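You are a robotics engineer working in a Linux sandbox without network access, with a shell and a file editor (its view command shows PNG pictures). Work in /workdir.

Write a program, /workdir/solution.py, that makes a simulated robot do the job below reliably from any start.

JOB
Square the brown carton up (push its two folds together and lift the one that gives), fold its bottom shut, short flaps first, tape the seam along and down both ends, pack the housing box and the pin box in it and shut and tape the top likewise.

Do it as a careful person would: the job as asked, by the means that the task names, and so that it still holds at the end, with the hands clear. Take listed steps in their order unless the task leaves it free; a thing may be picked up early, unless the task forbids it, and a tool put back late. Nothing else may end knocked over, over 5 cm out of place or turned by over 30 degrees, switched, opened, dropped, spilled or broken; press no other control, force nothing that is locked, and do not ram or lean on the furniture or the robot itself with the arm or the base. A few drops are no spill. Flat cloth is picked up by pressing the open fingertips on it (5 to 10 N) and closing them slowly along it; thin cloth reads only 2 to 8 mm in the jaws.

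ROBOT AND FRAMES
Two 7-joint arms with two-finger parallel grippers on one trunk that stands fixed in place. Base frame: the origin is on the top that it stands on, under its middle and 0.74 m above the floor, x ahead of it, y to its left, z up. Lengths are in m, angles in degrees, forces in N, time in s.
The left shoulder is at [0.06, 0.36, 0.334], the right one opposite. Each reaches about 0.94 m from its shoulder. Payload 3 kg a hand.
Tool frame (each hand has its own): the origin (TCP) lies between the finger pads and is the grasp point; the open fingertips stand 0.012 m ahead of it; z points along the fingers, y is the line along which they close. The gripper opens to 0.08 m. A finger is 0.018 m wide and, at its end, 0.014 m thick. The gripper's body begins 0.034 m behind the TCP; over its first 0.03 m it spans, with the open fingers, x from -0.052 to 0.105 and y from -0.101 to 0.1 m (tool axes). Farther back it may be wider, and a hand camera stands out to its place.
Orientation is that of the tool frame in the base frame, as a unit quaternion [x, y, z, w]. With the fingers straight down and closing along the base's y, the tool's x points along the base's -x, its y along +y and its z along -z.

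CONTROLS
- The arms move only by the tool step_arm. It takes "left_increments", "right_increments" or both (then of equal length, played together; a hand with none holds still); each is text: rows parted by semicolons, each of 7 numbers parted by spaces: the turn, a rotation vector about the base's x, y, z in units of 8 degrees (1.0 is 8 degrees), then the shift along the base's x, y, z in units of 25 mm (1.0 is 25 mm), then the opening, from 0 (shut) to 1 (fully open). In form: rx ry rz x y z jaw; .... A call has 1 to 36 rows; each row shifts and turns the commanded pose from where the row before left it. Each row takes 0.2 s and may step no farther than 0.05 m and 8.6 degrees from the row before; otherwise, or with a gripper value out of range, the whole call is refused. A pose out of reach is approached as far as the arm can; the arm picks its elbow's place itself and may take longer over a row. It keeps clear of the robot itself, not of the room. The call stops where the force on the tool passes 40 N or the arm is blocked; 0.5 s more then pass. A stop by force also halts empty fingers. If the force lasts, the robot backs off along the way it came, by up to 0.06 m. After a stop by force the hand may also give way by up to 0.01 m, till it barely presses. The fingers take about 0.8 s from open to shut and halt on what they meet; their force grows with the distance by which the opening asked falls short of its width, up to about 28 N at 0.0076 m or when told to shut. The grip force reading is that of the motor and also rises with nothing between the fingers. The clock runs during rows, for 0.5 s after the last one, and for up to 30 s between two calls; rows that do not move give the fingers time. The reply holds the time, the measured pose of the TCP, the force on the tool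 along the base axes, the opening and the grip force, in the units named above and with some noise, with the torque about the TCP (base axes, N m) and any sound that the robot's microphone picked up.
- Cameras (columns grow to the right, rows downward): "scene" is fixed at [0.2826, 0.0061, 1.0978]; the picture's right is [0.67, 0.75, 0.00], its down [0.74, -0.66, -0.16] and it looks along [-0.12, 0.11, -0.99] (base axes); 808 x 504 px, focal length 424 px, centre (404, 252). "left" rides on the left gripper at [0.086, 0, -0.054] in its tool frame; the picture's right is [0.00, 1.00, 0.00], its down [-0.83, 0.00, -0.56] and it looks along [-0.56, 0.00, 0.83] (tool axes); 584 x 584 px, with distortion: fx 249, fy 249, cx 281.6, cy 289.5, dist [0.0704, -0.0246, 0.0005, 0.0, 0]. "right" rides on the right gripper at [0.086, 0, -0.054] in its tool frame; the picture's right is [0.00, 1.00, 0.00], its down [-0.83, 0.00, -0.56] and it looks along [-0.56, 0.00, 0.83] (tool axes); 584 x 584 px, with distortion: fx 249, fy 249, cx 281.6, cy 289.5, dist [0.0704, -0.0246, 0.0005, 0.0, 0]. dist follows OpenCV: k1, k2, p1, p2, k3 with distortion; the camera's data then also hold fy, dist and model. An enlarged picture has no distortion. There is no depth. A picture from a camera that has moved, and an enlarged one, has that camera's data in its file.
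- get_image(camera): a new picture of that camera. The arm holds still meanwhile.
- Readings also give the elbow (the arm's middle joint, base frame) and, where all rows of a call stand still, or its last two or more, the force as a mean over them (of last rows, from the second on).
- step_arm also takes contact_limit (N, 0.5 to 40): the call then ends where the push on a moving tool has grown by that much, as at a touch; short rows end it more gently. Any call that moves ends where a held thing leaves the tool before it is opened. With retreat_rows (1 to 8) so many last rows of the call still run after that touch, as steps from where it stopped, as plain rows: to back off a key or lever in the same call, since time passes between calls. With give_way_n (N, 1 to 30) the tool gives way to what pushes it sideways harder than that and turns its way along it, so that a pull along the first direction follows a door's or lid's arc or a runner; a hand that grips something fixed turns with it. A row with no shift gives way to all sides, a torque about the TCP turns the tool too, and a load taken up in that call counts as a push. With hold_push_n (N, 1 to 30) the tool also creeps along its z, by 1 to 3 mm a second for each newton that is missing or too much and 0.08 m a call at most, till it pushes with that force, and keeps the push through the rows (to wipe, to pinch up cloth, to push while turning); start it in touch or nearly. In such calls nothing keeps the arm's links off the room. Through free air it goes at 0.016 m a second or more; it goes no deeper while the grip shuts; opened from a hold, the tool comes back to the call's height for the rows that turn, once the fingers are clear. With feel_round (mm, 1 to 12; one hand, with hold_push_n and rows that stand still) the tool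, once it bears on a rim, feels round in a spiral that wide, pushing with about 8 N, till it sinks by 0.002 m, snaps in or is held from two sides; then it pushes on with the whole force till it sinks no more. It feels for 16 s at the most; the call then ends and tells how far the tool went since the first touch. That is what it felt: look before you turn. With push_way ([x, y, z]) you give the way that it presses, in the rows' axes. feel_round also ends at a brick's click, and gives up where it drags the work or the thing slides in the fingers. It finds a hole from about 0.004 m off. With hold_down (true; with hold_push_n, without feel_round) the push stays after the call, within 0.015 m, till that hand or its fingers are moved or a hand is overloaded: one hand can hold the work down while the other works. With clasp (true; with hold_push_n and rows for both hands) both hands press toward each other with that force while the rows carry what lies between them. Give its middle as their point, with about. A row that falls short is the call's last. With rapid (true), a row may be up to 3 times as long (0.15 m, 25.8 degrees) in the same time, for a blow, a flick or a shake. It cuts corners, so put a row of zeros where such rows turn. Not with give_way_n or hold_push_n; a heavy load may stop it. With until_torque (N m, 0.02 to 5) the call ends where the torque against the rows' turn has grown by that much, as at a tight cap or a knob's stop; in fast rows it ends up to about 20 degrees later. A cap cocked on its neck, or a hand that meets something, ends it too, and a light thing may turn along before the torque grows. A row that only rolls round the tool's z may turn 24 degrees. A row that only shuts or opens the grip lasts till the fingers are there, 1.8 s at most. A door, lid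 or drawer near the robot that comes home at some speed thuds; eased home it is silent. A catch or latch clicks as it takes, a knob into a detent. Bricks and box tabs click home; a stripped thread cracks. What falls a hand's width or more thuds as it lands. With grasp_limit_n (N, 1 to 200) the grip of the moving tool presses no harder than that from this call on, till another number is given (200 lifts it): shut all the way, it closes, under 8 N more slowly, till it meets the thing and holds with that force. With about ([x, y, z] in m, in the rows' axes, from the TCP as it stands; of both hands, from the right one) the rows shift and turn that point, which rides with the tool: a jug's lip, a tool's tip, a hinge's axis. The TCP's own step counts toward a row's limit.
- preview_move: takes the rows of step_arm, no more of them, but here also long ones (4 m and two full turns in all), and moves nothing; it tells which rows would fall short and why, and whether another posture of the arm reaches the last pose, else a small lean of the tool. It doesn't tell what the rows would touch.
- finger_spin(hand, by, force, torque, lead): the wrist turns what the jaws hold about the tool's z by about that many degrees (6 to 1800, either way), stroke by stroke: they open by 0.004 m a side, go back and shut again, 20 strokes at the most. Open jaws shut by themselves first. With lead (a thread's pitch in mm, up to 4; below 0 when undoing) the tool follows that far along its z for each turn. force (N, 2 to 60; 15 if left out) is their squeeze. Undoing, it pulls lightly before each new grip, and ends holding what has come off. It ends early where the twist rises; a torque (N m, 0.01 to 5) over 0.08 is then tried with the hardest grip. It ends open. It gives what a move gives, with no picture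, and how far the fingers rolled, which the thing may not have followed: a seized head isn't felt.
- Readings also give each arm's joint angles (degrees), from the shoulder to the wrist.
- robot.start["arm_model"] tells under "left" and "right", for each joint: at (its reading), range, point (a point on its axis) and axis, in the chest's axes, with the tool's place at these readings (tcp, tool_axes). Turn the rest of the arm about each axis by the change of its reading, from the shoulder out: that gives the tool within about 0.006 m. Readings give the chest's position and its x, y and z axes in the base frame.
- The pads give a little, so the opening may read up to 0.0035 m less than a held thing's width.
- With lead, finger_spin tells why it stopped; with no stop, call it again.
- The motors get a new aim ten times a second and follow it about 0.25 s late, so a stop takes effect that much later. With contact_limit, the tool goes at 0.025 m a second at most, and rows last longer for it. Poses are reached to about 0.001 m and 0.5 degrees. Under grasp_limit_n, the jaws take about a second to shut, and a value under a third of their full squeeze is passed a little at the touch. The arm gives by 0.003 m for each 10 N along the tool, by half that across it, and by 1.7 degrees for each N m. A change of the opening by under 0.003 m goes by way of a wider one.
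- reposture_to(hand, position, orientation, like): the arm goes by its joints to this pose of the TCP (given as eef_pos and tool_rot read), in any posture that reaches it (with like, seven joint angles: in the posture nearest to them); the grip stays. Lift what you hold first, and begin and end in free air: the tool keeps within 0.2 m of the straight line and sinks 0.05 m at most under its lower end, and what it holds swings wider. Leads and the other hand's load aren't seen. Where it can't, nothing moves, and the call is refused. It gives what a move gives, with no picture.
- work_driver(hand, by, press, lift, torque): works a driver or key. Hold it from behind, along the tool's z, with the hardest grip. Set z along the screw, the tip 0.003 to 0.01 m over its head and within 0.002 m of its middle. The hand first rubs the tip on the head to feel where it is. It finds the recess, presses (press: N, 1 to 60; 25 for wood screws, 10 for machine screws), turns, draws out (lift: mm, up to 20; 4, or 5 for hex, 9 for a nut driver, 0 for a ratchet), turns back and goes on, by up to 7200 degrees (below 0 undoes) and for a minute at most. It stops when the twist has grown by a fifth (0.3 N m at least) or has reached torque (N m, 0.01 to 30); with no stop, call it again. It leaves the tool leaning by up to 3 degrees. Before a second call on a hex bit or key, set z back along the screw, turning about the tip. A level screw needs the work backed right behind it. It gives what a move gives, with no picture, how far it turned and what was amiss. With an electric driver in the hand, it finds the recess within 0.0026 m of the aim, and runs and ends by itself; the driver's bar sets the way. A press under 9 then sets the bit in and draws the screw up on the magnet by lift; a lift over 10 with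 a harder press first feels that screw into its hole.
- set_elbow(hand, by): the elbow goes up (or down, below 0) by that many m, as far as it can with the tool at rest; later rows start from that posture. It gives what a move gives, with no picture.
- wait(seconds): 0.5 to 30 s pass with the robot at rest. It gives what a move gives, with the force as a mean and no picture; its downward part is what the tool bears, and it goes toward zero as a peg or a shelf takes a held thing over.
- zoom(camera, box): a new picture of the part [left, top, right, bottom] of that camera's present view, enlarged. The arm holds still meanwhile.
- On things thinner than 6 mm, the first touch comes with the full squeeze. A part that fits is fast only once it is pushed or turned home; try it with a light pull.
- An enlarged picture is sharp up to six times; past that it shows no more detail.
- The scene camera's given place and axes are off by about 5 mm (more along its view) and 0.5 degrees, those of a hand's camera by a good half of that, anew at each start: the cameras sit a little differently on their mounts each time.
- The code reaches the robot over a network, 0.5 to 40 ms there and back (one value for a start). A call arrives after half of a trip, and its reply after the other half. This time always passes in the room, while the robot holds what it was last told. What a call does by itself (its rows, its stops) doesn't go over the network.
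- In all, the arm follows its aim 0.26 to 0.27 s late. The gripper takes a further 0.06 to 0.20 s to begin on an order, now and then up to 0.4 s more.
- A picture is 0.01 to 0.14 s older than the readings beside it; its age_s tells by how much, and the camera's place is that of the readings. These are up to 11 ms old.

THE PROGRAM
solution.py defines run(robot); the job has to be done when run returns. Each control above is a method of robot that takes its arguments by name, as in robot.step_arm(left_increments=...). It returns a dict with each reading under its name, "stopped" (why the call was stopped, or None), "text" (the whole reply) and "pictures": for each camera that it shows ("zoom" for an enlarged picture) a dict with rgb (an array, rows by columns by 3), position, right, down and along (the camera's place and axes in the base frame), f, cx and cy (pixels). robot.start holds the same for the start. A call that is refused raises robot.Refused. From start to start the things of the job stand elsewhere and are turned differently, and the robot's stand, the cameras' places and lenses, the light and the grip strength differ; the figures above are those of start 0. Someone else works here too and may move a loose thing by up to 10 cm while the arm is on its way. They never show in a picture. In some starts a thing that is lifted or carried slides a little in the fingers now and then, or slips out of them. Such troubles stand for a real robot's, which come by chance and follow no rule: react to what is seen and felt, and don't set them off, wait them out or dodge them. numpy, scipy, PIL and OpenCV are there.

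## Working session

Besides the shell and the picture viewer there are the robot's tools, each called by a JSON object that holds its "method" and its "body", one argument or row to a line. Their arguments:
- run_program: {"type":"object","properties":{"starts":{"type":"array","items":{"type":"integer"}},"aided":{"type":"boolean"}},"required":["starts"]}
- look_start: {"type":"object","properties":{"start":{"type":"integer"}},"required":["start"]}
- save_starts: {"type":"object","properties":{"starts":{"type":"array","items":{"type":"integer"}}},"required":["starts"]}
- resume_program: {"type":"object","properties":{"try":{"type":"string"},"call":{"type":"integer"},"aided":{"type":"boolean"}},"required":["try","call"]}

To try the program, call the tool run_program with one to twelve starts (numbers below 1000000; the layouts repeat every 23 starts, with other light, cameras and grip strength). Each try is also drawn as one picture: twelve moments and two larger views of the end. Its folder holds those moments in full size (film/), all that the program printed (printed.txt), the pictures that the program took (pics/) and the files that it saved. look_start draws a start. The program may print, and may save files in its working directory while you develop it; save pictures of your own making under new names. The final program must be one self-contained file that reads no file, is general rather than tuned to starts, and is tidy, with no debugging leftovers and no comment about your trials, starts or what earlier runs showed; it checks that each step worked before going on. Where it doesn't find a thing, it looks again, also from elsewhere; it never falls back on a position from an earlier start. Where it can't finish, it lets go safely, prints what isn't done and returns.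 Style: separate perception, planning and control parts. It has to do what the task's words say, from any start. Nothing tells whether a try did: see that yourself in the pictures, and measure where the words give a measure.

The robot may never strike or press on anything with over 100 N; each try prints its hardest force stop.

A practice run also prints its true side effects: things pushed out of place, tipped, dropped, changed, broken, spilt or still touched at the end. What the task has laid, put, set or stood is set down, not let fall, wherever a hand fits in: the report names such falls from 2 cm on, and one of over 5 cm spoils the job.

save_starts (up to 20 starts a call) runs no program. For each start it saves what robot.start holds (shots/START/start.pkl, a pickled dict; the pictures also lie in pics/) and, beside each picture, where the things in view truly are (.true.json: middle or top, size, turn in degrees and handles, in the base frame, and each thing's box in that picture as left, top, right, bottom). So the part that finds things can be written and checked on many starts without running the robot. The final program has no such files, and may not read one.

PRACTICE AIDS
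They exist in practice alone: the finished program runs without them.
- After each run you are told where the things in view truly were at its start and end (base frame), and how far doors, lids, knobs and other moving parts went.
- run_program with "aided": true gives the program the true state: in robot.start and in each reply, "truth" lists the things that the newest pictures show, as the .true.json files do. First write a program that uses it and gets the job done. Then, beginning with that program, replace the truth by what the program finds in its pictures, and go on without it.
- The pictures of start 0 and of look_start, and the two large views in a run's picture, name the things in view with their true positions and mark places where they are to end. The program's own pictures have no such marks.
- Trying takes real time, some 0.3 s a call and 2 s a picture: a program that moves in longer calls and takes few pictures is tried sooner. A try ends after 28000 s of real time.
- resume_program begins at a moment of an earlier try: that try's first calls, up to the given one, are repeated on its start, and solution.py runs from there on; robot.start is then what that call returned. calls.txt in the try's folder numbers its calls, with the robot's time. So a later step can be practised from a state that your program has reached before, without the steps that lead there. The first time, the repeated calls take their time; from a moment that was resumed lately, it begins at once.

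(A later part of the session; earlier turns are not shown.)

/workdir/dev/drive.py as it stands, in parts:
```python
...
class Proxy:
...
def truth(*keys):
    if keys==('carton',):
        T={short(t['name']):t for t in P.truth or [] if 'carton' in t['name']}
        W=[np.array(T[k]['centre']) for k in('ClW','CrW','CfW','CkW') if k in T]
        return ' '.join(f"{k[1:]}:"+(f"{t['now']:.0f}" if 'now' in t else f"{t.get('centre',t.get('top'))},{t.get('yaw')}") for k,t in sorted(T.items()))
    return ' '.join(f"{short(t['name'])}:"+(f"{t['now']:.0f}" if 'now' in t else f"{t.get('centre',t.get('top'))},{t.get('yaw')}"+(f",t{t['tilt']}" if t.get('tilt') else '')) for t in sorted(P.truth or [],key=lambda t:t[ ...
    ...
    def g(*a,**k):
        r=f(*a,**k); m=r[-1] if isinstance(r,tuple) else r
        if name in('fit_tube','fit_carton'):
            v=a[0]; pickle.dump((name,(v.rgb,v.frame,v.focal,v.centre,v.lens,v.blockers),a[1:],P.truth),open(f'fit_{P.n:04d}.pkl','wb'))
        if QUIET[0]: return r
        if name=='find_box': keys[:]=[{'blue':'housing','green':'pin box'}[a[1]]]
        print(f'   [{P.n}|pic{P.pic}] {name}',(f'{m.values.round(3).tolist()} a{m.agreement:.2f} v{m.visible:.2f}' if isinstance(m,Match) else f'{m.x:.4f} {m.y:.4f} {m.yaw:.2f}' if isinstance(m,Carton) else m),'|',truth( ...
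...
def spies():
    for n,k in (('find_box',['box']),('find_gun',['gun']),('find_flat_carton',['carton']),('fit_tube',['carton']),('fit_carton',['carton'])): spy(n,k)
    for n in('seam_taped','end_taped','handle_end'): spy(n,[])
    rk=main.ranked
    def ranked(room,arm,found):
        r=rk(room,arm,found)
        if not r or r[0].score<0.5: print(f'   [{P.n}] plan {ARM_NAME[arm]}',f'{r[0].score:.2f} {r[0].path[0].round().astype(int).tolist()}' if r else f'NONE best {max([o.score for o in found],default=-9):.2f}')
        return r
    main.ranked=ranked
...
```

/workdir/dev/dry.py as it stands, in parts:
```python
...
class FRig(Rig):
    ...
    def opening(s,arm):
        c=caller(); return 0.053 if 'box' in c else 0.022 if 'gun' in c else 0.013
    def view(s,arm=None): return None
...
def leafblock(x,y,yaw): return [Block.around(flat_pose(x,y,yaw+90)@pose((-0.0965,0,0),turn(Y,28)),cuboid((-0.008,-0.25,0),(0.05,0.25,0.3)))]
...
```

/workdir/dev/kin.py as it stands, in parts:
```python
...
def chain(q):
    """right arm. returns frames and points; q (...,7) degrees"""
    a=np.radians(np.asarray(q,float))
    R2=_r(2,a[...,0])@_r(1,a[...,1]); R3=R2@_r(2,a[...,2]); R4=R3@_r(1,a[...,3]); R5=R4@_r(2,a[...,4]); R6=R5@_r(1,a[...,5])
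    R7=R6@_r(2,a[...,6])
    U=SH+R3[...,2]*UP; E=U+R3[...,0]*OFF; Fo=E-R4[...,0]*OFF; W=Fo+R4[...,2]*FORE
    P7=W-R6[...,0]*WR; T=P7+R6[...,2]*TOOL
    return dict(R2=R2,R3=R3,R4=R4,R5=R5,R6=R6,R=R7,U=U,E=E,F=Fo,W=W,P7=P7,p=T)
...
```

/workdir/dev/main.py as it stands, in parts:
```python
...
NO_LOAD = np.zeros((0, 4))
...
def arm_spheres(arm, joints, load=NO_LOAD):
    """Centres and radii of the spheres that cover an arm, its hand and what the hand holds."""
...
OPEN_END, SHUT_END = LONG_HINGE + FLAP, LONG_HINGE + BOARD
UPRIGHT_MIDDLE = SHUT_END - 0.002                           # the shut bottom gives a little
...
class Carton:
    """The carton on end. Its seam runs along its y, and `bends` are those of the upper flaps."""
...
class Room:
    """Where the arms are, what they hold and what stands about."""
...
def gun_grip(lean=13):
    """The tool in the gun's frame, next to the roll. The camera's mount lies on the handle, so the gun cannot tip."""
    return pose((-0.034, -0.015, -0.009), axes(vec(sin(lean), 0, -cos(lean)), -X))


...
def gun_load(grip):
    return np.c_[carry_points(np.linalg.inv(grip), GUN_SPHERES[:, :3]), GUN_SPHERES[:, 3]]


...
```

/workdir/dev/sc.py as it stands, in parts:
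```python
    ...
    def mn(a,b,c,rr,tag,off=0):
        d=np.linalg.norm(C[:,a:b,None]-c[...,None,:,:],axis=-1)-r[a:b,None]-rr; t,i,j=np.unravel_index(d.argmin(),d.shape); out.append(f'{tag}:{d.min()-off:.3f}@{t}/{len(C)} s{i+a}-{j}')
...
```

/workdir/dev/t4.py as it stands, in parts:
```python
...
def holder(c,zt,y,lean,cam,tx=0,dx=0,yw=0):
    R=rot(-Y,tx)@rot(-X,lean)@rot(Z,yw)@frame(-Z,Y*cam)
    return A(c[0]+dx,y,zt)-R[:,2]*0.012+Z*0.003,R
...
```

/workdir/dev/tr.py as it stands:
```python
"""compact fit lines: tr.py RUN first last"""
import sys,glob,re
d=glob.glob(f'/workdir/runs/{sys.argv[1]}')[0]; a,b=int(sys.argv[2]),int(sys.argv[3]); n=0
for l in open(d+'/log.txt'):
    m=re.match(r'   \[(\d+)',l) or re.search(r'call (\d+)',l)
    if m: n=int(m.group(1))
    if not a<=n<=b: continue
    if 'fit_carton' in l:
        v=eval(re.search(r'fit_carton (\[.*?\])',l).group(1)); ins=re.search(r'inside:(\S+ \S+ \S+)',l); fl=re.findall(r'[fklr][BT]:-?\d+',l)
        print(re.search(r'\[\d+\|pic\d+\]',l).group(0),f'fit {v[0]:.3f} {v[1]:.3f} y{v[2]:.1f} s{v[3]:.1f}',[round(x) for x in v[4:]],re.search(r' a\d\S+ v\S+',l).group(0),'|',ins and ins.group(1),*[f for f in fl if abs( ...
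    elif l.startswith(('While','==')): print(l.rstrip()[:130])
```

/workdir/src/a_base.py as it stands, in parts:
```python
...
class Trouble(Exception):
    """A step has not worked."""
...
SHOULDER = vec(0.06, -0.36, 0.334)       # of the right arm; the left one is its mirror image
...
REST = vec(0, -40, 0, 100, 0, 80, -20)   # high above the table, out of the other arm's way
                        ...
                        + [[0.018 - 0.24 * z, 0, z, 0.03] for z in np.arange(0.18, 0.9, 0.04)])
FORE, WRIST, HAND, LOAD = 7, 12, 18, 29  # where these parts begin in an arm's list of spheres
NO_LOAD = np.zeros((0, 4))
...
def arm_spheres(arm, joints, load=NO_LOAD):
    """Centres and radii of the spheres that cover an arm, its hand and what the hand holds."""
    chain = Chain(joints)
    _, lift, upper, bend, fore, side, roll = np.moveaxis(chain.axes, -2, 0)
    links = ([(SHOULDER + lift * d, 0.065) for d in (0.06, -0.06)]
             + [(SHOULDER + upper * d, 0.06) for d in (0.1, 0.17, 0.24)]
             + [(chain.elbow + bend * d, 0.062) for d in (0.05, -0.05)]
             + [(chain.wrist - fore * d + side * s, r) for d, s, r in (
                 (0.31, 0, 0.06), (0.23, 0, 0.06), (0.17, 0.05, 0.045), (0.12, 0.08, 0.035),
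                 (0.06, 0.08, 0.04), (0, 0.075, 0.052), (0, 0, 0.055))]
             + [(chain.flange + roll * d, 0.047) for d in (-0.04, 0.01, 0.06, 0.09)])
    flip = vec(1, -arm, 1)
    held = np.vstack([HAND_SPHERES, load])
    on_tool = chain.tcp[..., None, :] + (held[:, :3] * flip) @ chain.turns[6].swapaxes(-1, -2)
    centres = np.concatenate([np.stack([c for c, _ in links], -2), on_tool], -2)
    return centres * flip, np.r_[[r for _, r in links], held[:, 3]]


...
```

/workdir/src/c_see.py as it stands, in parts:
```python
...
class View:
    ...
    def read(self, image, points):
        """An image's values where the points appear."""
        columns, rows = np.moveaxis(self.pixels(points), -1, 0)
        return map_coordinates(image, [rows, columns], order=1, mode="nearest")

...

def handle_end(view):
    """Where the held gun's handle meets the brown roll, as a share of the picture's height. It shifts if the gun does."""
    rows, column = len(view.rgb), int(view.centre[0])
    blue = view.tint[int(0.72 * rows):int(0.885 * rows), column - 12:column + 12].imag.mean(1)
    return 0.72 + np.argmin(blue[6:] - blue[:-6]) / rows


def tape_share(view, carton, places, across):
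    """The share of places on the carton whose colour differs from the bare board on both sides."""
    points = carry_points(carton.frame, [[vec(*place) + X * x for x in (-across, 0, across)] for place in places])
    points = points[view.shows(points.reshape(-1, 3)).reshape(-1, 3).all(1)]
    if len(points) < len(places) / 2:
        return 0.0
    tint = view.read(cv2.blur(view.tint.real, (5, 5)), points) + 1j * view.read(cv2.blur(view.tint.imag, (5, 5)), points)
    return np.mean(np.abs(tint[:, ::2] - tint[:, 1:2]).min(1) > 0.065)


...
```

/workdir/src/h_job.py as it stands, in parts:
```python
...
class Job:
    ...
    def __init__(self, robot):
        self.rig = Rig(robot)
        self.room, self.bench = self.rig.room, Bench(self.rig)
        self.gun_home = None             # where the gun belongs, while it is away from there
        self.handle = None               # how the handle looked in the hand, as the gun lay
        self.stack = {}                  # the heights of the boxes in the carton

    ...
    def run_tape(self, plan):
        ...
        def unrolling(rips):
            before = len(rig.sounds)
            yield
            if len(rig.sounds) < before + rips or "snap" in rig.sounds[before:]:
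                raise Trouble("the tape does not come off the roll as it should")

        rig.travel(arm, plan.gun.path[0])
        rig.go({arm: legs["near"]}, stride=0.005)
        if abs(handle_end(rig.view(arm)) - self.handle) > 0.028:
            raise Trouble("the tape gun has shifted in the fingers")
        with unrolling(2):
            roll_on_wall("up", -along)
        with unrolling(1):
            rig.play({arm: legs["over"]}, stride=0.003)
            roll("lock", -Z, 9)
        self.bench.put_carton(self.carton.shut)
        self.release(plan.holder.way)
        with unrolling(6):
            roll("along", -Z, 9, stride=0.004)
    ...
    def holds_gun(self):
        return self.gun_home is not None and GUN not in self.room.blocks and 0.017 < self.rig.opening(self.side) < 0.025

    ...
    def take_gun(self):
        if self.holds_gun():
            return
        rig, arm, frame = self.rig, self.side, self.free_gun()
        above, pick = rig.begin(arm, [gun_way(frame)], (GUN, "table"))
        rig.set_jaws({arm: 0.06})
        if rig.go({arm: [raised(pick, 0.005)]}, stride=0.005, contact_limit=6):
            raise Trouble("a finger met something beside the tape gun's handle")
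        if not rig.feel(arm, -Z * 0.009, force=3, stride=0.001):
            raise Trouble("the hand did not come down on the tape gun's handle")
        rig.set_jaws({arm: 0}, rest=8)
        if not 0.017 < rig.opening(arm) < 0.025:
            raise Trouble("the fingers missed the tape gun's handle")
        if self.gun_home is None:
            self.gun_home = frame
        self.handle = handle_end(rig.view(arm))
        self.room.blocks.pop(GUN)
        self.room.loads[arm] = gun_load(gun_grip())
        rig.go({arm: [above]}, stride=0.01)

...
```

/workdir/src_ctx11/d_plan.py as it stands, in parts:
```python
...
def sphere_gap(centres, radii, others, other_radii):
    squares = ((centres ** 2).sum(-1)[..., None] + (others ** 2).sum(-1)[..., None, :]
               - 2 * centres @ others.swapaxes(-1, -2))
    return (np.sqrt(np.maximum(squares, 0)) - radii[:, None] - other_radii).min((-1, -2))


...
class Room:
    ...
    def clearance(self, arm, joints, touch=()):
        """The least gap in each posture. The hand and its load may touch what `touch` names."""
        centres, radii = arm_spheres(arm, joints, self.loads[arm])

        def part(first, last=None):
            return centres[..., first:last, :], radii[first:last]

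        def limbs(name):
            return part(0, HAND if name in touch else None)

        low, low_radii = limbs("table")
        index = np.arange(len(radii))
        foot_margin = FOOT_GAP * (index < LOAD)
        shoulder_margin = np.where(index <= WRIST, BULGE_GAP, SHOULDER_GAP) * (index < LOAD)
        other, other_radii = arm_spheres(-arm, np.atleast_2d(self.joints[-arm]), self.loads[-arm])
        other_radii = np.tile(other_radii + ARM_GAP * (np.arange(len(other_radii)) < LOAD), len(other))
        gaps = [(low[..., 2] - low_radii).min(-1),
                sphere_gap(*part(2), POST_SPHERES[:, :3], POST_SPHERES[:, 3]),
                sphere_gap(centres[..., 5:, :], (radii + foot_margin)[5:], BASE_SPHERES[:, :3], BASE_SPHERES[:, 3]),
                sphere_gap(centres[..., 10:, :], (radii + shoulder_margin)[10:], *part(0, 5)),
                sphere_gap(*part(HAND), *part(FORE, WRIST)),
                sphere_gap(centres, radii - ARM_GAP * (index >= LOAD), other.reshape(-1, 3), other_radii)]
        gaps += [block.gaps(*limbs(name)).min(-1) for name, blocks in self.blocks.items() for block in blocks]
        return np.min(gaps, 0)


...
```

View /workdir/runs/089_start63/film.png

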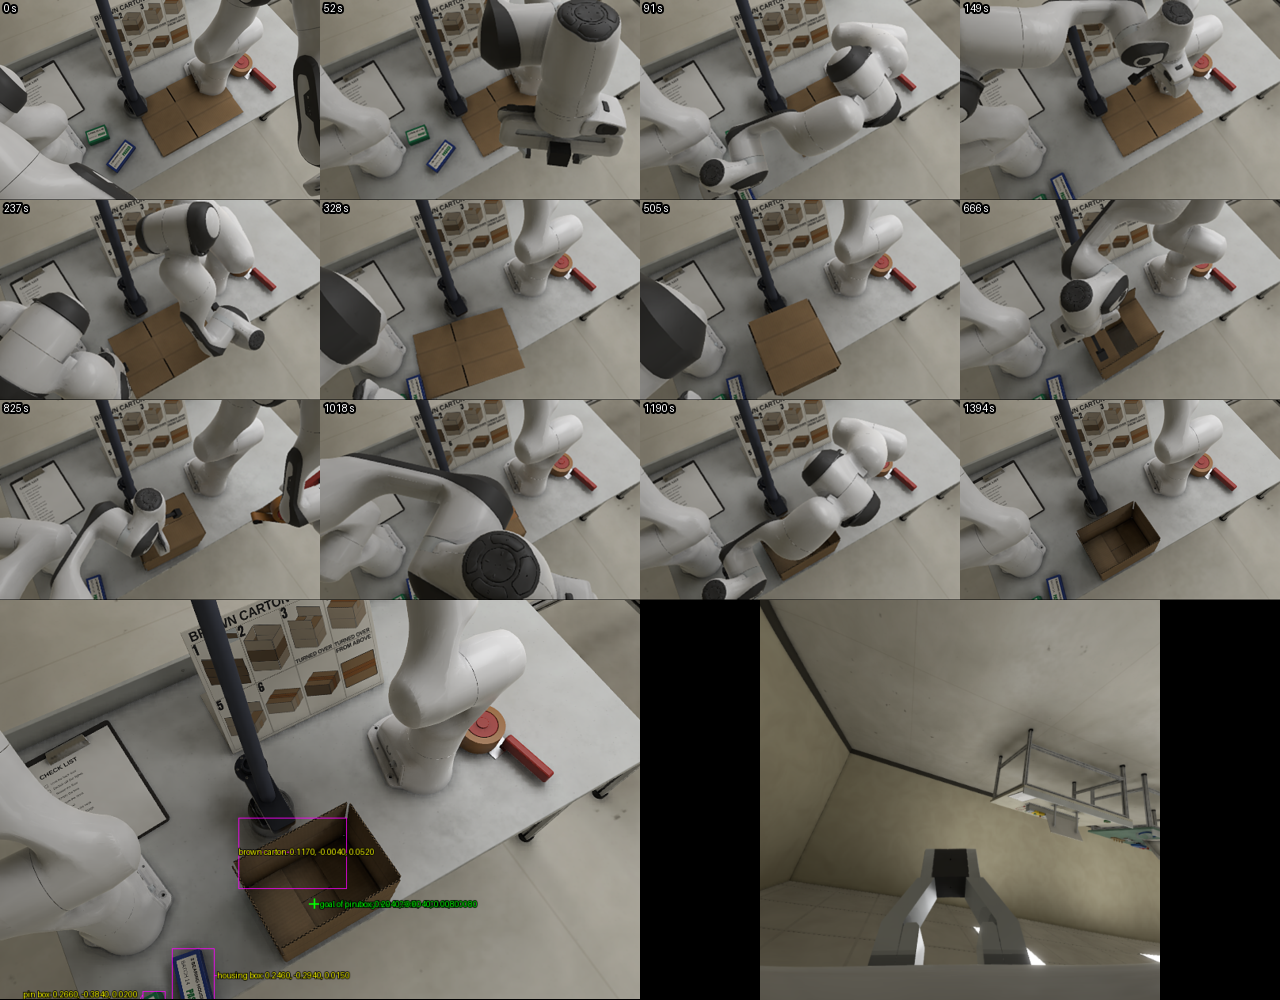

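```bash
cd /workdir; for r in runs/08[19]_*; do echo $r; grep -A3 -B2 "'hold_push_n': 20, 'hold_down'" $r/log.txt | grep -v "^--" | sed -E 's/ q\[[^]]*\]//g; s/ o0[.0-9]*( g[0-9]+)?//g; s/, /,/g; s/0\././g' | awk '{printf "%s\n",substr($0,1,110)}'; done 2>/dev/null | head -70; python3 dev/tr.py 089_start63 340 440 | cut -c1-200; grep "\[437\]" runs/089_start63/log.txt; cat dev/sc.py
```

```text
runs/081_start25
   [115] l p[.2266,.1497,.0419] F[-.6,1.1,-1.1] r p[.2642,-.167,.1792] F[.7,-7.7,7.6] 
   [116] l p[.2276,.1641,.0477] F[-.8,7.9,-.9] r p[.2635,-.128,.1795] F[1.0,-8.2,4.7] 
   [117] l p[.2281,.1642,.0493] F[.0,1.2,-1.0] r p[.2641,-.1261,.1783] F[1.1,-6.3,19.3] {'hold_push_n': 20,'ho
   [118] l p[.2269,.1995,.0657] F[.2,-.4,.0] 
   [124] r p[.2636,-.0831,.1376] F[-.6,.1,3.3] {'hold_push_n': 20}
   [125] r p[.2647,-.0118,.1173] F[.2,-2.8,11.7] {'hold_push_n': 12}
runs/081_start27
   [116] l p[.2286,.1502,.0409] F[.3,1.4,-1.2] r p[.2643,-.1653,.1803] F[1.2,-9.2,11.9] 
   [117] l p[.2285,.1646,.0482] F[-1.5,8.4,-1.9] r p[.2638,-.128,.1809] F[-.1,-6.9,7.0] 
   [118] l p[.2289,.1645,.0492] F[.1,9.2,-1.0] r p[.2647,-.1266,.1798] F[-1.3,-5.5,19.4] {'hold_push_n': 20,'h
   [119] l p[.23,.2002,.0655] F[.2,.6,-.2] 
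   [125] r p[.2638,-.0836,.1399] F[-.4,.5,4.6] {'hold_push_n': 20}
   [126] r p[.2644,-.0125,.1175] F[1.3,-4.0,12.1] {'hold_push_n': 12}
runs/081_start30
   [121] l p[.2677,.1716,.1786] F[.0,8.1,11.0] r p[.2222,-.1469,.0399] F[-.2,-11.1,-1.5] 
   [122] l p[.2668,.1335,.182] F[1.5,9.8,12.7] r p[.2229,-.1612,.048] F[-1.4,-13.8,-1.3] 
   [123] l p[.2667,.1325,.1814] F[1.0,1.2,2.2] r p[.223,-.1611,.0483] F[-2.6,-14.1,-.6] {'hold_push_n': 20,'ho
   [124] l p[.2664,.1293,.1648] F[-.9,-.2,13.2] r p[.2229,-.1949,.064] F[-.1,.5,-.7] 
   [125] l p[.2664,.1292,.1646] F[.1,-.1,12.4] rp
   [126] l p[.2663,.1291,.1644] F[-.2,-.4,12.1] rp
runs/081_start38
   [124] l p[.2282,.1492,.0393] F[-1.5,1.2,-.9] r p[.2688,-.1675,.1797] F[-.3,-8.8,8.2] 
   [125] l p[.2296,.1647,.0476] F[-1.9,12.2,-1.4] r p[.2693,-.1304,.1817] F[.1,-8.2,11.6] 
   [126] l p[.2297,.1646,.0477] F[-1.0,12.0,-.9] r p[.2694,-.1297,.1812] F[1.2,-8.7,19.1] {'hold_push_n': 20,'
   [127] l p[.2277,.1992,.0641] F[.1,.1,-.1] r p[.2691,-.1269,.1634] F[.0,.4,9.1] 
   [128] r p[.2691,-.1266,.1631] F[.0,1.0,8.3] rp
   [129] r p[.2691,-.1267,.1629] F[.5,.5,8.0] rp
runs/089_start30
   [143] l p[.2658,.1601,.1789] F[.8,9.4,12.2] r p[.2245,-.1564,.041] F[-.4,-13.1,-.8] 
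   [144] l p[.2665,.1236,.181] F[-.2,6.3,8.2] r p[.2237,-.171,.0468] F[-.6,-9.8,-1.3] 
   [145] l p[.2666,.1218,.1803] F[-.3,5.3,19.4] r p[.2237,-.1714,.047] F[-.1,-9.6,-1.0] {'hold_push_n': 20,'ho
   [146] l p[.2669,.1194,.1629] F[-.5,-.8,11.3] r p[.2245,-.2058,.0643] F[-.2,-.6,-.2] 
   [147] l p[.2669,.1194,.1627] F[-1.3,-1.3,1.4] rp
   [148] l p[.2668,.1192,.1626] F[-.4,-1.2,9.6] rp
runs/089_start38
   [136] l p[.232,.1496,.0413] F[-.9,12.4,-.4] r p[.2668,-.1661,.1804] F[.9,-8.1,1.6] 
   [137] l p[.2329,.1655,.0467] F[-.5,7.4,-1.0] r p[.2677,-.1283,.1814] F[.1,-5.7,2.9] 
   [138] r p[.2686,-.1262,.1801] F[-.9,-5.4,18.6] {'hold_push_n': 20,'hold_down': True}
   [139] l p[.2329,.1992,.0647] F[-.7,-1.1,-.3] 
   [145] r p[.2691,-.0841,.1397] F[-.4,2.0,5.0] {'hold_push_n': 20}
   [146] r p[.2709,-.0127,.1175] F[.9,-3.3,12.7] {'hold_push_n': 12}
runs/089_start63
   [134] l p[.2649,.1634,.1795] F[1.7,11.6,12.4] r p[.2254,-.1549,.0406] F[-.6,-15.5,-.7] 
   [135] l p[.2661,.1252,.1831] F[-.3,9.8,17.2] r p[.2253,-.1717,.0465] F[-1.4,-14.7,-1.5] 
   [136] l p[.2665,.1249,.1829] F[-1.4,9.0,2.1] r p[.2254,-.1714,.0464] F[-1.0,-14.5,-1.1] {'hold_push_n': 20,
   [137] l p[.2662,.1215,.1731] F[-1.6,1.7,16.9] r p[.2253,-.2065,.0641] F[.2,.2,.4] 
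   [143] l p[.2659,.0819,.1014] F[-.6,.1,.0] {'hold_push_n': 20}
   [144] l p[.2668,.0096,.0271] F[1.4,4.5,11.9] {'hold_push_n': 12}
   [218] l p[.2687,.1636,.1796] F[1.2,7.2,9.7] r p[.2262,-.1511,.0408] F[.0,-1.6,-1.8] 
   [219] l p[.2696,.1259,.1799] F[.1,8.0,2.2] r p[.2262,-.1659,.0468] F[-.4,-8.8,-1.4] 
   [220] l p[.2708,.1239,.1784] F[-1.5,6.6,22.7] r p[.2264,-.1657,.0484] F[-.7,-1.2,-.6] {'hold_push_n': 20,'h
   [221] l p[.27,.122,.1606] F[1.1,-2.2,8.7] r p[.2268,-.2015,.0646] F[-.4,-.8,-.3] 
   [222] l p[.27,.1219,.1604] F[.5,-.6,8.4] rp
   [223] l p[.27,.1218,.1603] F[-.2,-2.0,8.8] rp
runs/089_start82
   [134] l p[.2246,.1528,.0399] F[-1.1,13.7,-1.2] r p[.2672,-.1652,.1794] F[1.3,-9.6,11.2] 
   [135] l p[.2239,.1688,.0465] F[-1.6,14.1,-.5] r p[.2668,-.1277,.1827] F[.4,-9.8,12.7] 
   [136] l p[.2239,.1686,.0467] F[-.9,14.0,-.3] r p[.2668,-.1267,.1821] F[.9,-8.9,19.5] {'hold_push_n': 20,'ho
   [137] l p[.2247,.2018,.0649] F[.5,-.6,-.6] r p[.267,-.1241,.1649] F[.3,.3,11.9] 
   [138] r p[.267,-.1239,.1647] F[-.5,.4,11.6] rp
   [139] r p[.267,-.124,.1646] F[-.6,-.2,1.2] rp
[347|pic28] fit 0.200 0.005 y2.3 s-2.2 [95, 95, 46, 45]  a0.95 v1.00 | None
== 6 tape the bottom call 347 t 729
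[350|pic29] fit 0.200 0.005 y2.3 s-2.2 [95, 95, 45, 44]  a0.92 v1.00 | None
[361|pic30] fit 0.187 0.038 y-2.8 s-1.5 [94, 95, 44, 45]  a0.99 v1.00 | None
   [437] l p[0.1647, -0.2245, 0.3142] F[0.4, 1.0, -5.1] o0.0226 g33 q[40, 44, 30, 81, 45, 110, 107] r p[0.1418, 0.0794, 0.2034] F[-0.3, -1.9, 11.0] o0.0501 q[-6, 30, 97, 142, -67, 70, -43]  the right upper arm leant on something, up to 17 N
from main import *
import time,sys
np.set_printoptions(precision=4,suppress=True,linewidth=200)
LF={2:(0.529,-0.25,-90),3:(0.559,-0.073,-87),4:(0.537,-0.137,-85),5:(0.523,-0.193,-91),10:(0.498,-0.187,-78),11:(0.471,-0.053,-87),12:(0.566,-0.134,-90),13:(0.453,-0.284,-93),15:(0.49,-0.091,-76)}
def leaf(k):
    x,y,yaw=LF[k]; return [Block.around(flat_pose(x,y,yaw+90)@pose((-0.0965,0,0),turn(Y,28)),cuboid((0,-0.21,0),(0.03,0.21,0.3)))]
def mkroom(side,boxes=True):
    r=Room({1:REST,-1:REST})
    if side<0: r.blocks.update({k:leaf(k) for k in (10,11,13,15)})
    if boxes: r.blocks.update(h=[Block.around(flat_pose(0.215,-side*0.295,0),box_shape(BOX_SIZE['housing box'])[0])],p=[Block.around(flat_pose(0.215,-side*0.385,0),box_shape(BOX_SIZE['pin box'])[0])])
    return r
def say(o): return 'none' if not o else f"{o[0].score:.2f} n{sum(x.score>0.5 for x in o)} {o[0].path[0].round().astype(int).tolist()}->{o[0].path[-1].round().astype(int).tolist()}"
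def parts(room,arm,o,touch=()):
    P=o.path; S=P[::3]; C,r=arm_spheres(arm,S,room.loads[arm]); f=np.vstack([BASE_SPHERES,POST_SPHERES])
    g=lambda a,b:(C[:,a:b],r[a:b])
    d=dict(jm=joint_margin(P).min(),dex=np.linalg.svd(Chain(S).jacobian(),compute_uv=False)[:,-1].min(),base=sphere_gap(*g(5,29),BASE_SPHERES[:,:3],BASE_SPHERES[:,3]).min()-FOOT_GAP,post=sphere_gap(*g(2,None),POST_SPHERES[:,:3],POST_SPHERES[:,3]).min(),self=sphere_gap(*g(10,None),*g(0,5)).min(),fold=sphere_gap(*g(18,None),*g(7,12)).min(),tab=(C[:,:18,2]-r[:18]).min(),htab=(C[:,18:26,2]-r[18:26]).min())
    oc,orr=arm_spheres(-arm,np.atleast_2d(room.joints[-arm]),room.loads[-arm]); d['other']=sphere_gap(C,r-ARM_GAP*(np.arange(len(r))>=LOAD),oc.reshape(-1,3),np.tile(orr+ARM_GAP*(np.arange(len(orr))<LOAD),len(oc))).min()
    for k,b in room.blocks.items(): d[k]=min(x.gaps(*g(0,18 if k in touch else None)).min() for x in b)
    return ' '.join(f'{k}:{v:.3f}' for k,v in d.items() if k in('jm','dex') or v<0.035)
def best(room,arm,way,touch=(),**kw):
    o=options(room,arm,way,touch,**kw); return say(o)+(' '+parts(room,arm,o[0],touch) if o else '')

import json
def layout(s):
    T={}
    for c in('scene','left','right'):
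        for x in json.load(open(f'/workdir/shots/{s}/pics/000_{c}.true.json'))['things']: T[x['name']]=x
    return T
def fr(t): return flat_pose(*t['centre'][:2],t['yaw'])

def who(room,arm,o):
    C,r=arm_spheres(arm,o.path,room.loads[arm]); out=[]
    def mn(a,b,c,rr,tag,off=0):
        d=np.linalg.norm(C[:,a:b,None]-c[...,None,:,:],axis=-1)-r[a:b,None]-rr; t,i,j=np.unravel_index(d.argmin(),d.shape); out.append(f'{tag}:{d.min()-off:.3f}@{t}/{len(C)} s{i+a}-{j}')
    mn(5,None,BASE_SPHERES[:,:3],BASE_SPHERES[:,3],'base'); mn(10,None,C[:,:5],r[:5],'self')
    oc,orr=arm_spheres(-arm,room.joints[-arm],room.loads[-arm]); mn(0,None,oc,orr,'other',ARM_GAP)
    return ' '.join(out)
```

```bash
cd /workdir/dev; python3 - <<'E'
from sc import *
import re
L=[l for l in open('../runs/089_start63/log.txt') if re.match(r'   \[(43[5-9]|44[0-3])\]',l)]
for l in L:
    q=[np.array(eval(x)) for x in re.findall(r'q(\[[^\]]*\])',l)]
    if len(q)<2: continue
    r=Room({1:q[0],-1:q[1]},{1:gun_load(gun_grip()),-1:NO_LOAD})
    C,ra=arm_spheres(1,q[0],r.loads[1]); O,ro=arm_spheres(-1,q[1]); D=np.linalg.norm(C[:,None]-O,axis=-1)-ra[:,None]-ro; i,j=np.unravel_index(D.argmin(),D.shape)
    print(l[:9],D.min().round(3),i,j,C[i],O[j],q)
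E
sed -n '250,268p' ../runs/089_start63/log.txt | sed -E 's/ q\[[^]]*\]//g' | cut -c1-200; grep -c "leant" ../runs/0[78]*/log.txt | grep -v ":0"
```

```text
   [435]  0.047 10 8 [ 0.3194 -0.0962  0.5531] [ 0.1818 -0.131   0.5613] [array([ 35,  33,  30,  93,  46, 111, 100]), array([ -6,  30,  97, 142, -67,  70, -43])]
   [436]  0.035 29 2 [ 0.1684 -0.2675  0.4075] [ 0.1097 -0.3652  0.4206] [array([ 37,  36,  30,  89,  46, 111, 103]), array([ -6,  30,  97, 142, -67,  70, -43])]
   [437]  0.017 29 2 [ 0.1705 -0.3028  0.3783] [ 0.1097 -0.3652  0.4206] [array([ 40,  44,  30,  81,  45, 110, 107]), array([ -6,  30,  97, 142, -67,  70, -43])]
   [438]  0.021 29 0 [ 0.1616 -0.285   0.3768] [ 0.0663 -0.3003  0.334 ] [array([ 39,  41,  30,  86,  45, 110, 105]), array([ -6,  30,  97, 142, -67,  70, -43])]
   [439]  0.029 29 2 [ 0.1723 -0.2815  0.3865] [ 0.1098 -0.3644  0.4206] [array([ 38,  40,  30,  86,  45, 110, 104]), array([ -5,  30,  97, 141, -67,  70, -43])]
   [440]  0.018 29 0 [ 0.1648 -0.2751  0.3399] [ 0.0652 -0.3002  0.334 ] [array([ 39,  43,  29,  88,  43, 108, 100]), array([ -5,  30,  97, 141, -67,  70, -43])]
   [441]  0.027 29 0 [ 0.1745 -0.2765  0.3331] [ 0.0652 -0.3002  0.334 ] [array([ 39,  43,  28,  88,  43, 107, 100]), array([ -5,  30,  97, 141, -67,  70, -43])]
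   [442]  0.053 33 22 [ 0.1788 -0.0728  0.2574] [0.1026 0.0176 0.2635] [array([ 33,  33,  31,  99,  44, 105,  83]), array([ -5,  30,  97, 141, -67,  70, -43])]
   [443]  0.047 10 8 [ 0.3158 -0.1028  0.5328] [ 0.1791 -0.1278  0.5638] [array([ 35,  35,  31,  94,  44, 106,  86]), array([ -5,  30,  97, 141, -67,  70, -43])]
   [415] l p[0.19, 0.2286, 0.3421] F[-0.7, 0.5, 4.6] o0.022 g33 {'hold_push_n': 9}
   [416] l p[0.1831, 0.1094, 0.3698] F[0.5, 0.2, 10.7] o0.0228 g33 {'hold_push_n': 9} heard: rip, rip, rip
   [417] l p[0.1757, -0.0152, 0.3766] F[-0.1, 0.4, 5.5] o0.022 g33 {'hold_push_n': 9} heard: rip, rip, rip
   [418] l p[0.1687, -0.1364, 0.3567] F[-1.0, 1.0, 2.2] o0.022 g33 {'hold_push_n': 9} heard: rip, rip, rip
   [419] l p[0.1665, -0.1754, 0.3446] F[0.4, -1.0, 2.5] o0.022 g33 {'hold_push_n': 9} heard: rip
   [431] r p[0.1429, 0.03, 0.406] F[1.0, 0.3, 0.0] o0.0502 
   [432] r p[0.1421, 0.0795, 0.2189] F[0.1, -0.7, 0.1] o0.0502 
   [433] r p[0.1422, 0.0792, 0.2036] F[0.8, 0.8, 0.6] o0.0501 {'contact_limit': 2.5} stopped in row 10 (right hand): the force on the tool changed by as much as was asked; the commanded pose now lies 
   [434] r p[0.1417, 0.0793, 0.2034] F[-0.4, -1.9, 9.1] o0.0501 {'hold_push_n': 11, 'hold_down': True}
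   [435] l p[0.1659, -0.1756, 0.3424] F[-0.1, -0.5, 5.4] o0.022 g33 r p[0.1417, 0.0793, 0.2034] F[-0.6, -1.9, 10.2] o0.0501 {'hold_push_n': 9}
   [436] l p[0.1658, -0.1911, 0.3401] F[0.0, 0.8, 3.1] o0.022 g33 r p[0.1417, 0.0793, 0.2034] F[-0.2, -1.5, 10.4] o0.0501 {'hold_push_n': 9}
   [437] l p[0.1647, -0.2245, 0.3142] F[0.4, 1.0, -5.1] o0.0226 g33 r p[0.1418, 0.0794, 0.2034] F[-0.3, -1.9, 11.0] o0.0501  the right upper arm leant on something, up to 17 N
   [438] l p[0.1649, -0.2062, 0.3143] F[0.0, -0.7, -4.0] o0.0226 g33 r p[0.1419, 0.08, 0.2036] F[1.4, -1.0, 9.4] o0.0501 {'contact_limit': 3} heard: rip stopped in row 12 (left hand): the force on the
   [439] l p[0.1654, -0.2024, 0.3151] F[-0.6, -4.6, -4.2] o0.0227 g33 r p[0.1417, 0.0807, 0.2035] F[1.0, 0.4, 13.6] o0.0501 {'hold_push_n': 7.5}
   [440] l p[0.1654, -0.1986, 0.2725] F[-0.6, -6.1, -2.0] o0.0231 g32 r p[0.1418, 0.0811, 0.2035] F[-0.5, 2.7, 11.8] o0.05 {'hold_push_n': 7.5} heard: rip, rip
   [441] l p[0.1656, -0.1967, 0.2721] F[-0.6, -6.0, -4.4] o0.023 g32 r p[0.1418, 0.0812, 0.2035] F[0.7, 2.7, 12.0] o0.05 {'hold_push_n': 7.5}
   [442] l p[0.1673, -0.1632, 0.2987] F[-0.2, -5.8, -1.4] o0.0231 g33 r p[0.1419, 0.0812, 0.2034] F[0.0, 2.2, 12.0] o0.05 {'hold_push_n': 7.5} heard: snap
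   [443] l p[0.1659, -0.1835, 0.3087] F[-0.2, -0.5, -3.4] o0.0226 g33 r p[0.1419, 0.0811, 0.2035] F[0.8, 1.0, 11.9] o0.05 
   [444] r p[0.143, 0.0271, 0.4026] F[0.5, 0.1, 0.4] o0.05 
../runs/077_start1/log.txt:7
../runs/077_start6/log.txt:6
../runs/089_start63/log.txt:1
```

```bash
cd /workdir; cp -r src src_ctx13; cat > /tmp/e.py <<'E'
import sys; sys.path.insert(0,'/workdir/dev'); from ed import sub
sub('src/a_base.py','FORE, WRIST, HAND, LOAD = 7, 12, 18, 29  # where these parts begin in an arm\'s list of spheres',
 'WEB, ELBOW, FORE, WRIST, HAND, LOAD = 5, 7, 9, 14, 20, 31      # where these parts begin in an arm\'s list of spheres',
'''             + [(chain.elbow + bend * d, 0.062)''','''             + [(SHOULDER + upper * 0.075 + lift * d, 0.058) for d in (0.045, -0.045)]
             + [(chain.elbow + bend * d, 0.062)''')
sub('src/d_plan.py','sphere_gap(centres[..., 5:, :], (radii + foot_margin)[5:], BASE','sphere_gap(centres[..., ELBOW:, :], (radii + foot_margin)[ELBOW:], BASE',
'''                sphere_gap(centres[..., 10:, :], (radii + shoulder_margin)[10:], *part(0, 5)),
''','''                sphere_gap(centres[..., WRIST - 2:, :], (radii + shoulder_margin)[WRIST - 2:], *part(0, WEB)),
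                sphere_gap(*part(HAND), *part(WEB, ELBOW)),
''')
sub('dev/sc.py','*g(5,29)','*g(ELBOW,LOAD)','*g(10,None),*g(0,5)','*g(12,None),*g(0,5)','fold=sphere_gap(*g(18,None),*g(7,12)).min(),tab=(C[:,:18,2]-r[:18]).min(),htab=(C[:,18:26,2]-r[18:26]).min()','web=sphere_gap(*g(HAND,None),*g(5,7)).min(),fold=sphere_gap(*g(HAND,None),*g(FORE,WRIST)).min(),tab=(C[:,:HAND,2]-r[:HAND]).min(),htab=(C[:,HAND:HAND+8,2]-r[HAND:HAND+8]).min()','0,18 if k','0,HAND if k','mn(5,None,BASE','mn(7,None,BASE','mn(10,None,C','mn(12,None,C')
# no handle check
s=open('/workdir/src/c_see.py').read(); a=s.index('def handle_end'); b=s.index('def tape_share'); open('/workdir/src/c_see.py','w').write(s[:a]+s[b:])
sub('src/h_job.py','''        if abs(handle_end(rig.view(arm)) - self.handle) > 0.028:
            raise Trouble("the tape gun has shifted in the fingers")
''','','''        self.handle = handle_end(rig.view(arm))
''','','''        self.handle = None               # how the handle looked in the hand, as the gun lay
''','','-Z * 0.009, force=3','-Z * 0.013, force=3',
'0.017 < self.rig.opening(self.side) < 0.025','0.012 < self.rig.opening(self.side) < 0.045')
sub('dev/drive.py',",'handle_end'","")
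E
python3 /tmp/e.py; python3 dev/build.py; cd dev; export OMP_NUM_THREADS=1 OPENBLAS_NUM_THREADS=1; cat > /tmp/scan.py <<'E'
import sys; sys.path.insert(0,'/workdir/dev')
from dry import *
for k in map(int,sys.argv[1].split(',')):
    side,F,lf=truth(k); room=Room({1:REST,-1:REST})
    if lf: room.blocks['leaflet']=leafblock(*lf)
    for middle in (OPEN_END,UPRIGHT_MIDDLE):
        print(k,middle)
        for x in (0.18,0.19,0.2):
          for y in (0.024,0.04,0.056):
            row=[]
            for b in (-2,0,2):
                p=PT(room,side,Carton(x,y*side,side-2+b,middle),gun_grip())
                row.append(f'{p.gun.score:5.2f}/{p.holder.score:5.2f}/{p.backstop.score:5.2f}' if p else '      none       ')
            print(x,y,*row,sep='  ',flush=True)
E
(python3 /tmp/scan.py 1 > /tmp/a.txt 2>&1 & python3 /tmp/scan.py 13 > /tmp/b.txt 2>&1; wait); paste /tmp/a.txt /tmp/b.txt; sed -n '/leant/p' ../runs/077_start6/log.txt | sed -E 's/ F\[[^]]*\]//g' | cut -c1-260 | head -4
```

```text
1 0.1365	13 0.1365
0.18  0.024   0.62/ 1.00/-0.32   0.50/ 1.00/ 0.26   0.51/ 1.00/ 0.57	0.18  0.024   0.51/ 0.36/ 1.00   0.54/ 0.52/ 1.00   0.55/ 0.56/ 1.00
0.18  0.04   0.66/ 1.00/-0.24   0.56/ 1.00/ 0.12   0.40/ 1.00/ 0.62	0.18  0.04   0.47/ 0.43/ 1.00   0.42/ 0.54/ 1.00   0.58/ 0.54/ 1.00
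0.18  0.056   0.74/ 1.00/ 0.30   0.50/ 1.00/ 0.51   0.21/ 1.00/ 0.56	0.18  0.056   0.32/ 0.41/ 1.00   0.47/ 0.54/ 1.00   0.36/ 0.50/ 1.00
0.19  0.024   0.81/ 1.00/-0.80   0.69/ 1.00/-0.09   0.55/ 1.00/ 0.52	0.19  0.024   0.56/ 0.42/ 1.00   0.66/ 0.46/ 1.00   0.80/ 0.37/ 1.00
0.19  0.04   0.88/ 1.00/-0.50   0.69/ 1.00/-0.06   0.56/ 1.00/ 0.68	0.19  0.04   0.53/ 0.55/ 1.00   0.69/ 0.54/ 1.00   0.83/ 0.51/ 1.00
0.19  0.056   0.94/ 1.00/-0.21   0.65/ 1.00/ 0.51   0.52/ 1.00/ 0.83	0.19  0.056   0.50/ 0.63/ 1.00   0.66/ 0.56/ 1.00   0.88/ 0.54/ 1.00
0.2  0.024   0.97/ 1.00/-2.04   0.79/ 1.00/-0.86   0.54/ 1.00/ 0.44	0.2  0.024   0.61/ 0.40/ 1.00   0.91/ 0.19/ 1.00   0.97/-0.17/ 1.00
0.2  0.04   0.93/ 1.00/-1.06   0.86/ 1.00/-0.59   0.60/ 1.00/ 0.54	0.2  0.04   0.59/ 0.62/ 1.00   0.73/ 0.57/ 1.00   1.00/ 0.28/ 1.00
0.2  0.056   0.99/ 1.00/-0.70   0.83/ 1.00/ 0.05   0.65/ 1.00/ 0.70	0.2  0.056   0.56/ 0.70/ 1.00   0.71/ 0.70/ 1.00   1.06/ 0.47/ 1.00
1 0.052500000000000005	13 0.052500000000000005
0.18  0.024   0.62/ 1.00/ 0.24   0.40/ 1.00/ 0.40   0.03/ 1.00/ 0.68	0.18  0.024   0.18/ 0.43/ 0.66   0.43/ 0.46/ 0.66   0.32/ 0.38/ 0.65
0.18  0.04   0.65/ 1.00/ 0.40   0.34/ 1.00/ 0.53   0.01/ 1.00/ 0.77	0.18  0.04        none          0.23/ 0.57/ 0.72   0.30/ 0.44/ 0.62
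0.18  0.056   0.51/ 0.99/ 0.61   0.21/ 0.99/ 0.76        none       	0.18  0.056        none          0.08/ 0.67/ 0.78   0.27/ 0.55/ 0.81
0.19  0.024   0.95/ 1.00/ 0.16   0.73/ 1.00/ 0.76   0.36/ 1.00/ 0.97	0.19  0.024   0.45/ 0.53/ 0.70   0.32/ 0.41/ 0.69   0.03/ 0.47/ 0.69
0.19  0.04   0.97/ 1.00/ 0.67   0.65/ 1.00/ 0.84   0.34/ 1.00/ 0.99	0.19  0.04   0.24/ 0.42/ 0.80   0.30/ 0.49/ 0.81   0.00/ 0.43/ 0.80
0.19  0.056   0.83/ 1.00/ 0.74   0.53/ 1.00/ 0.82   0.23/ 1.00/ 0.88	0.19  0.056   0.10/ 0.54/ 0.94   0.27/ 0.65/ 0.84        none       
0.2  0.024   1.17/ 1.00/-0.36   1.02/ 1.00/ 0.16   0.69/ 1.00/ 0.84	0.2  0.024   0.33/ 0.44/ 0.74   0.03/ 0.41/ 0.74        none       
0.2  0.04   1.17/ 1.00/-0.12   0.96/ 1.00/ 0.54   0.65/ 1.00/ 1.00	0.2  0.04   0.31/ 0.49/ 0.86   0.00/ 0.45/ 0.85        none       
0.2  0.056   1.15/ 1.00/ 0.40   0.85/ 1.00/ 1.00   0.55/ 1.00/ 1.00	0.2  0.056   0.28/ 0.49/ 1.00        none               none       
   [582] l p[0.18, -0.0008, 0.0441] o0.0521 q[44, 16, 20, 156, -34, 10, -83] {'contact_limit': 2.5} the left forearm leant on something, up to 42 N stopped in row 9 (left hand): the arm was blocked (forearm on something outside); the commanded pose is now the 
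   [606] l p[0.1819, 0.0018, 0.0462] o0.0517 q[31, 18, 30, 156, -45, 12, -76] {'contact_limit': 2.5} the left forearm leant on something, up to 53 N stopped in row 8 (left hand): the arm was blocked (forearm on something outside); the commanded pose is now the
   [630] l p[0.1865, 0.0006, 0.0431] o0.0521 q[42, 16, 20, 156, -34, 10, -85] {'contact_limit': 2.5} the left forearm leant on something, up to 43 N stopped in row 10 (left hand): the arm was blocked (forearm on something outside); the commanded pose is now th
   [652] l p[0.1879, 0.0006, 0.0443] o0.0515 q[41, 16, 21, 156, -36, 11, -84] {'contact_limit': 2.5} the left forearm leant on something, up to 51 N stopped in row 9 (left hand): the arm was blocked (forearm on something outside); the commanded pose is now the
```

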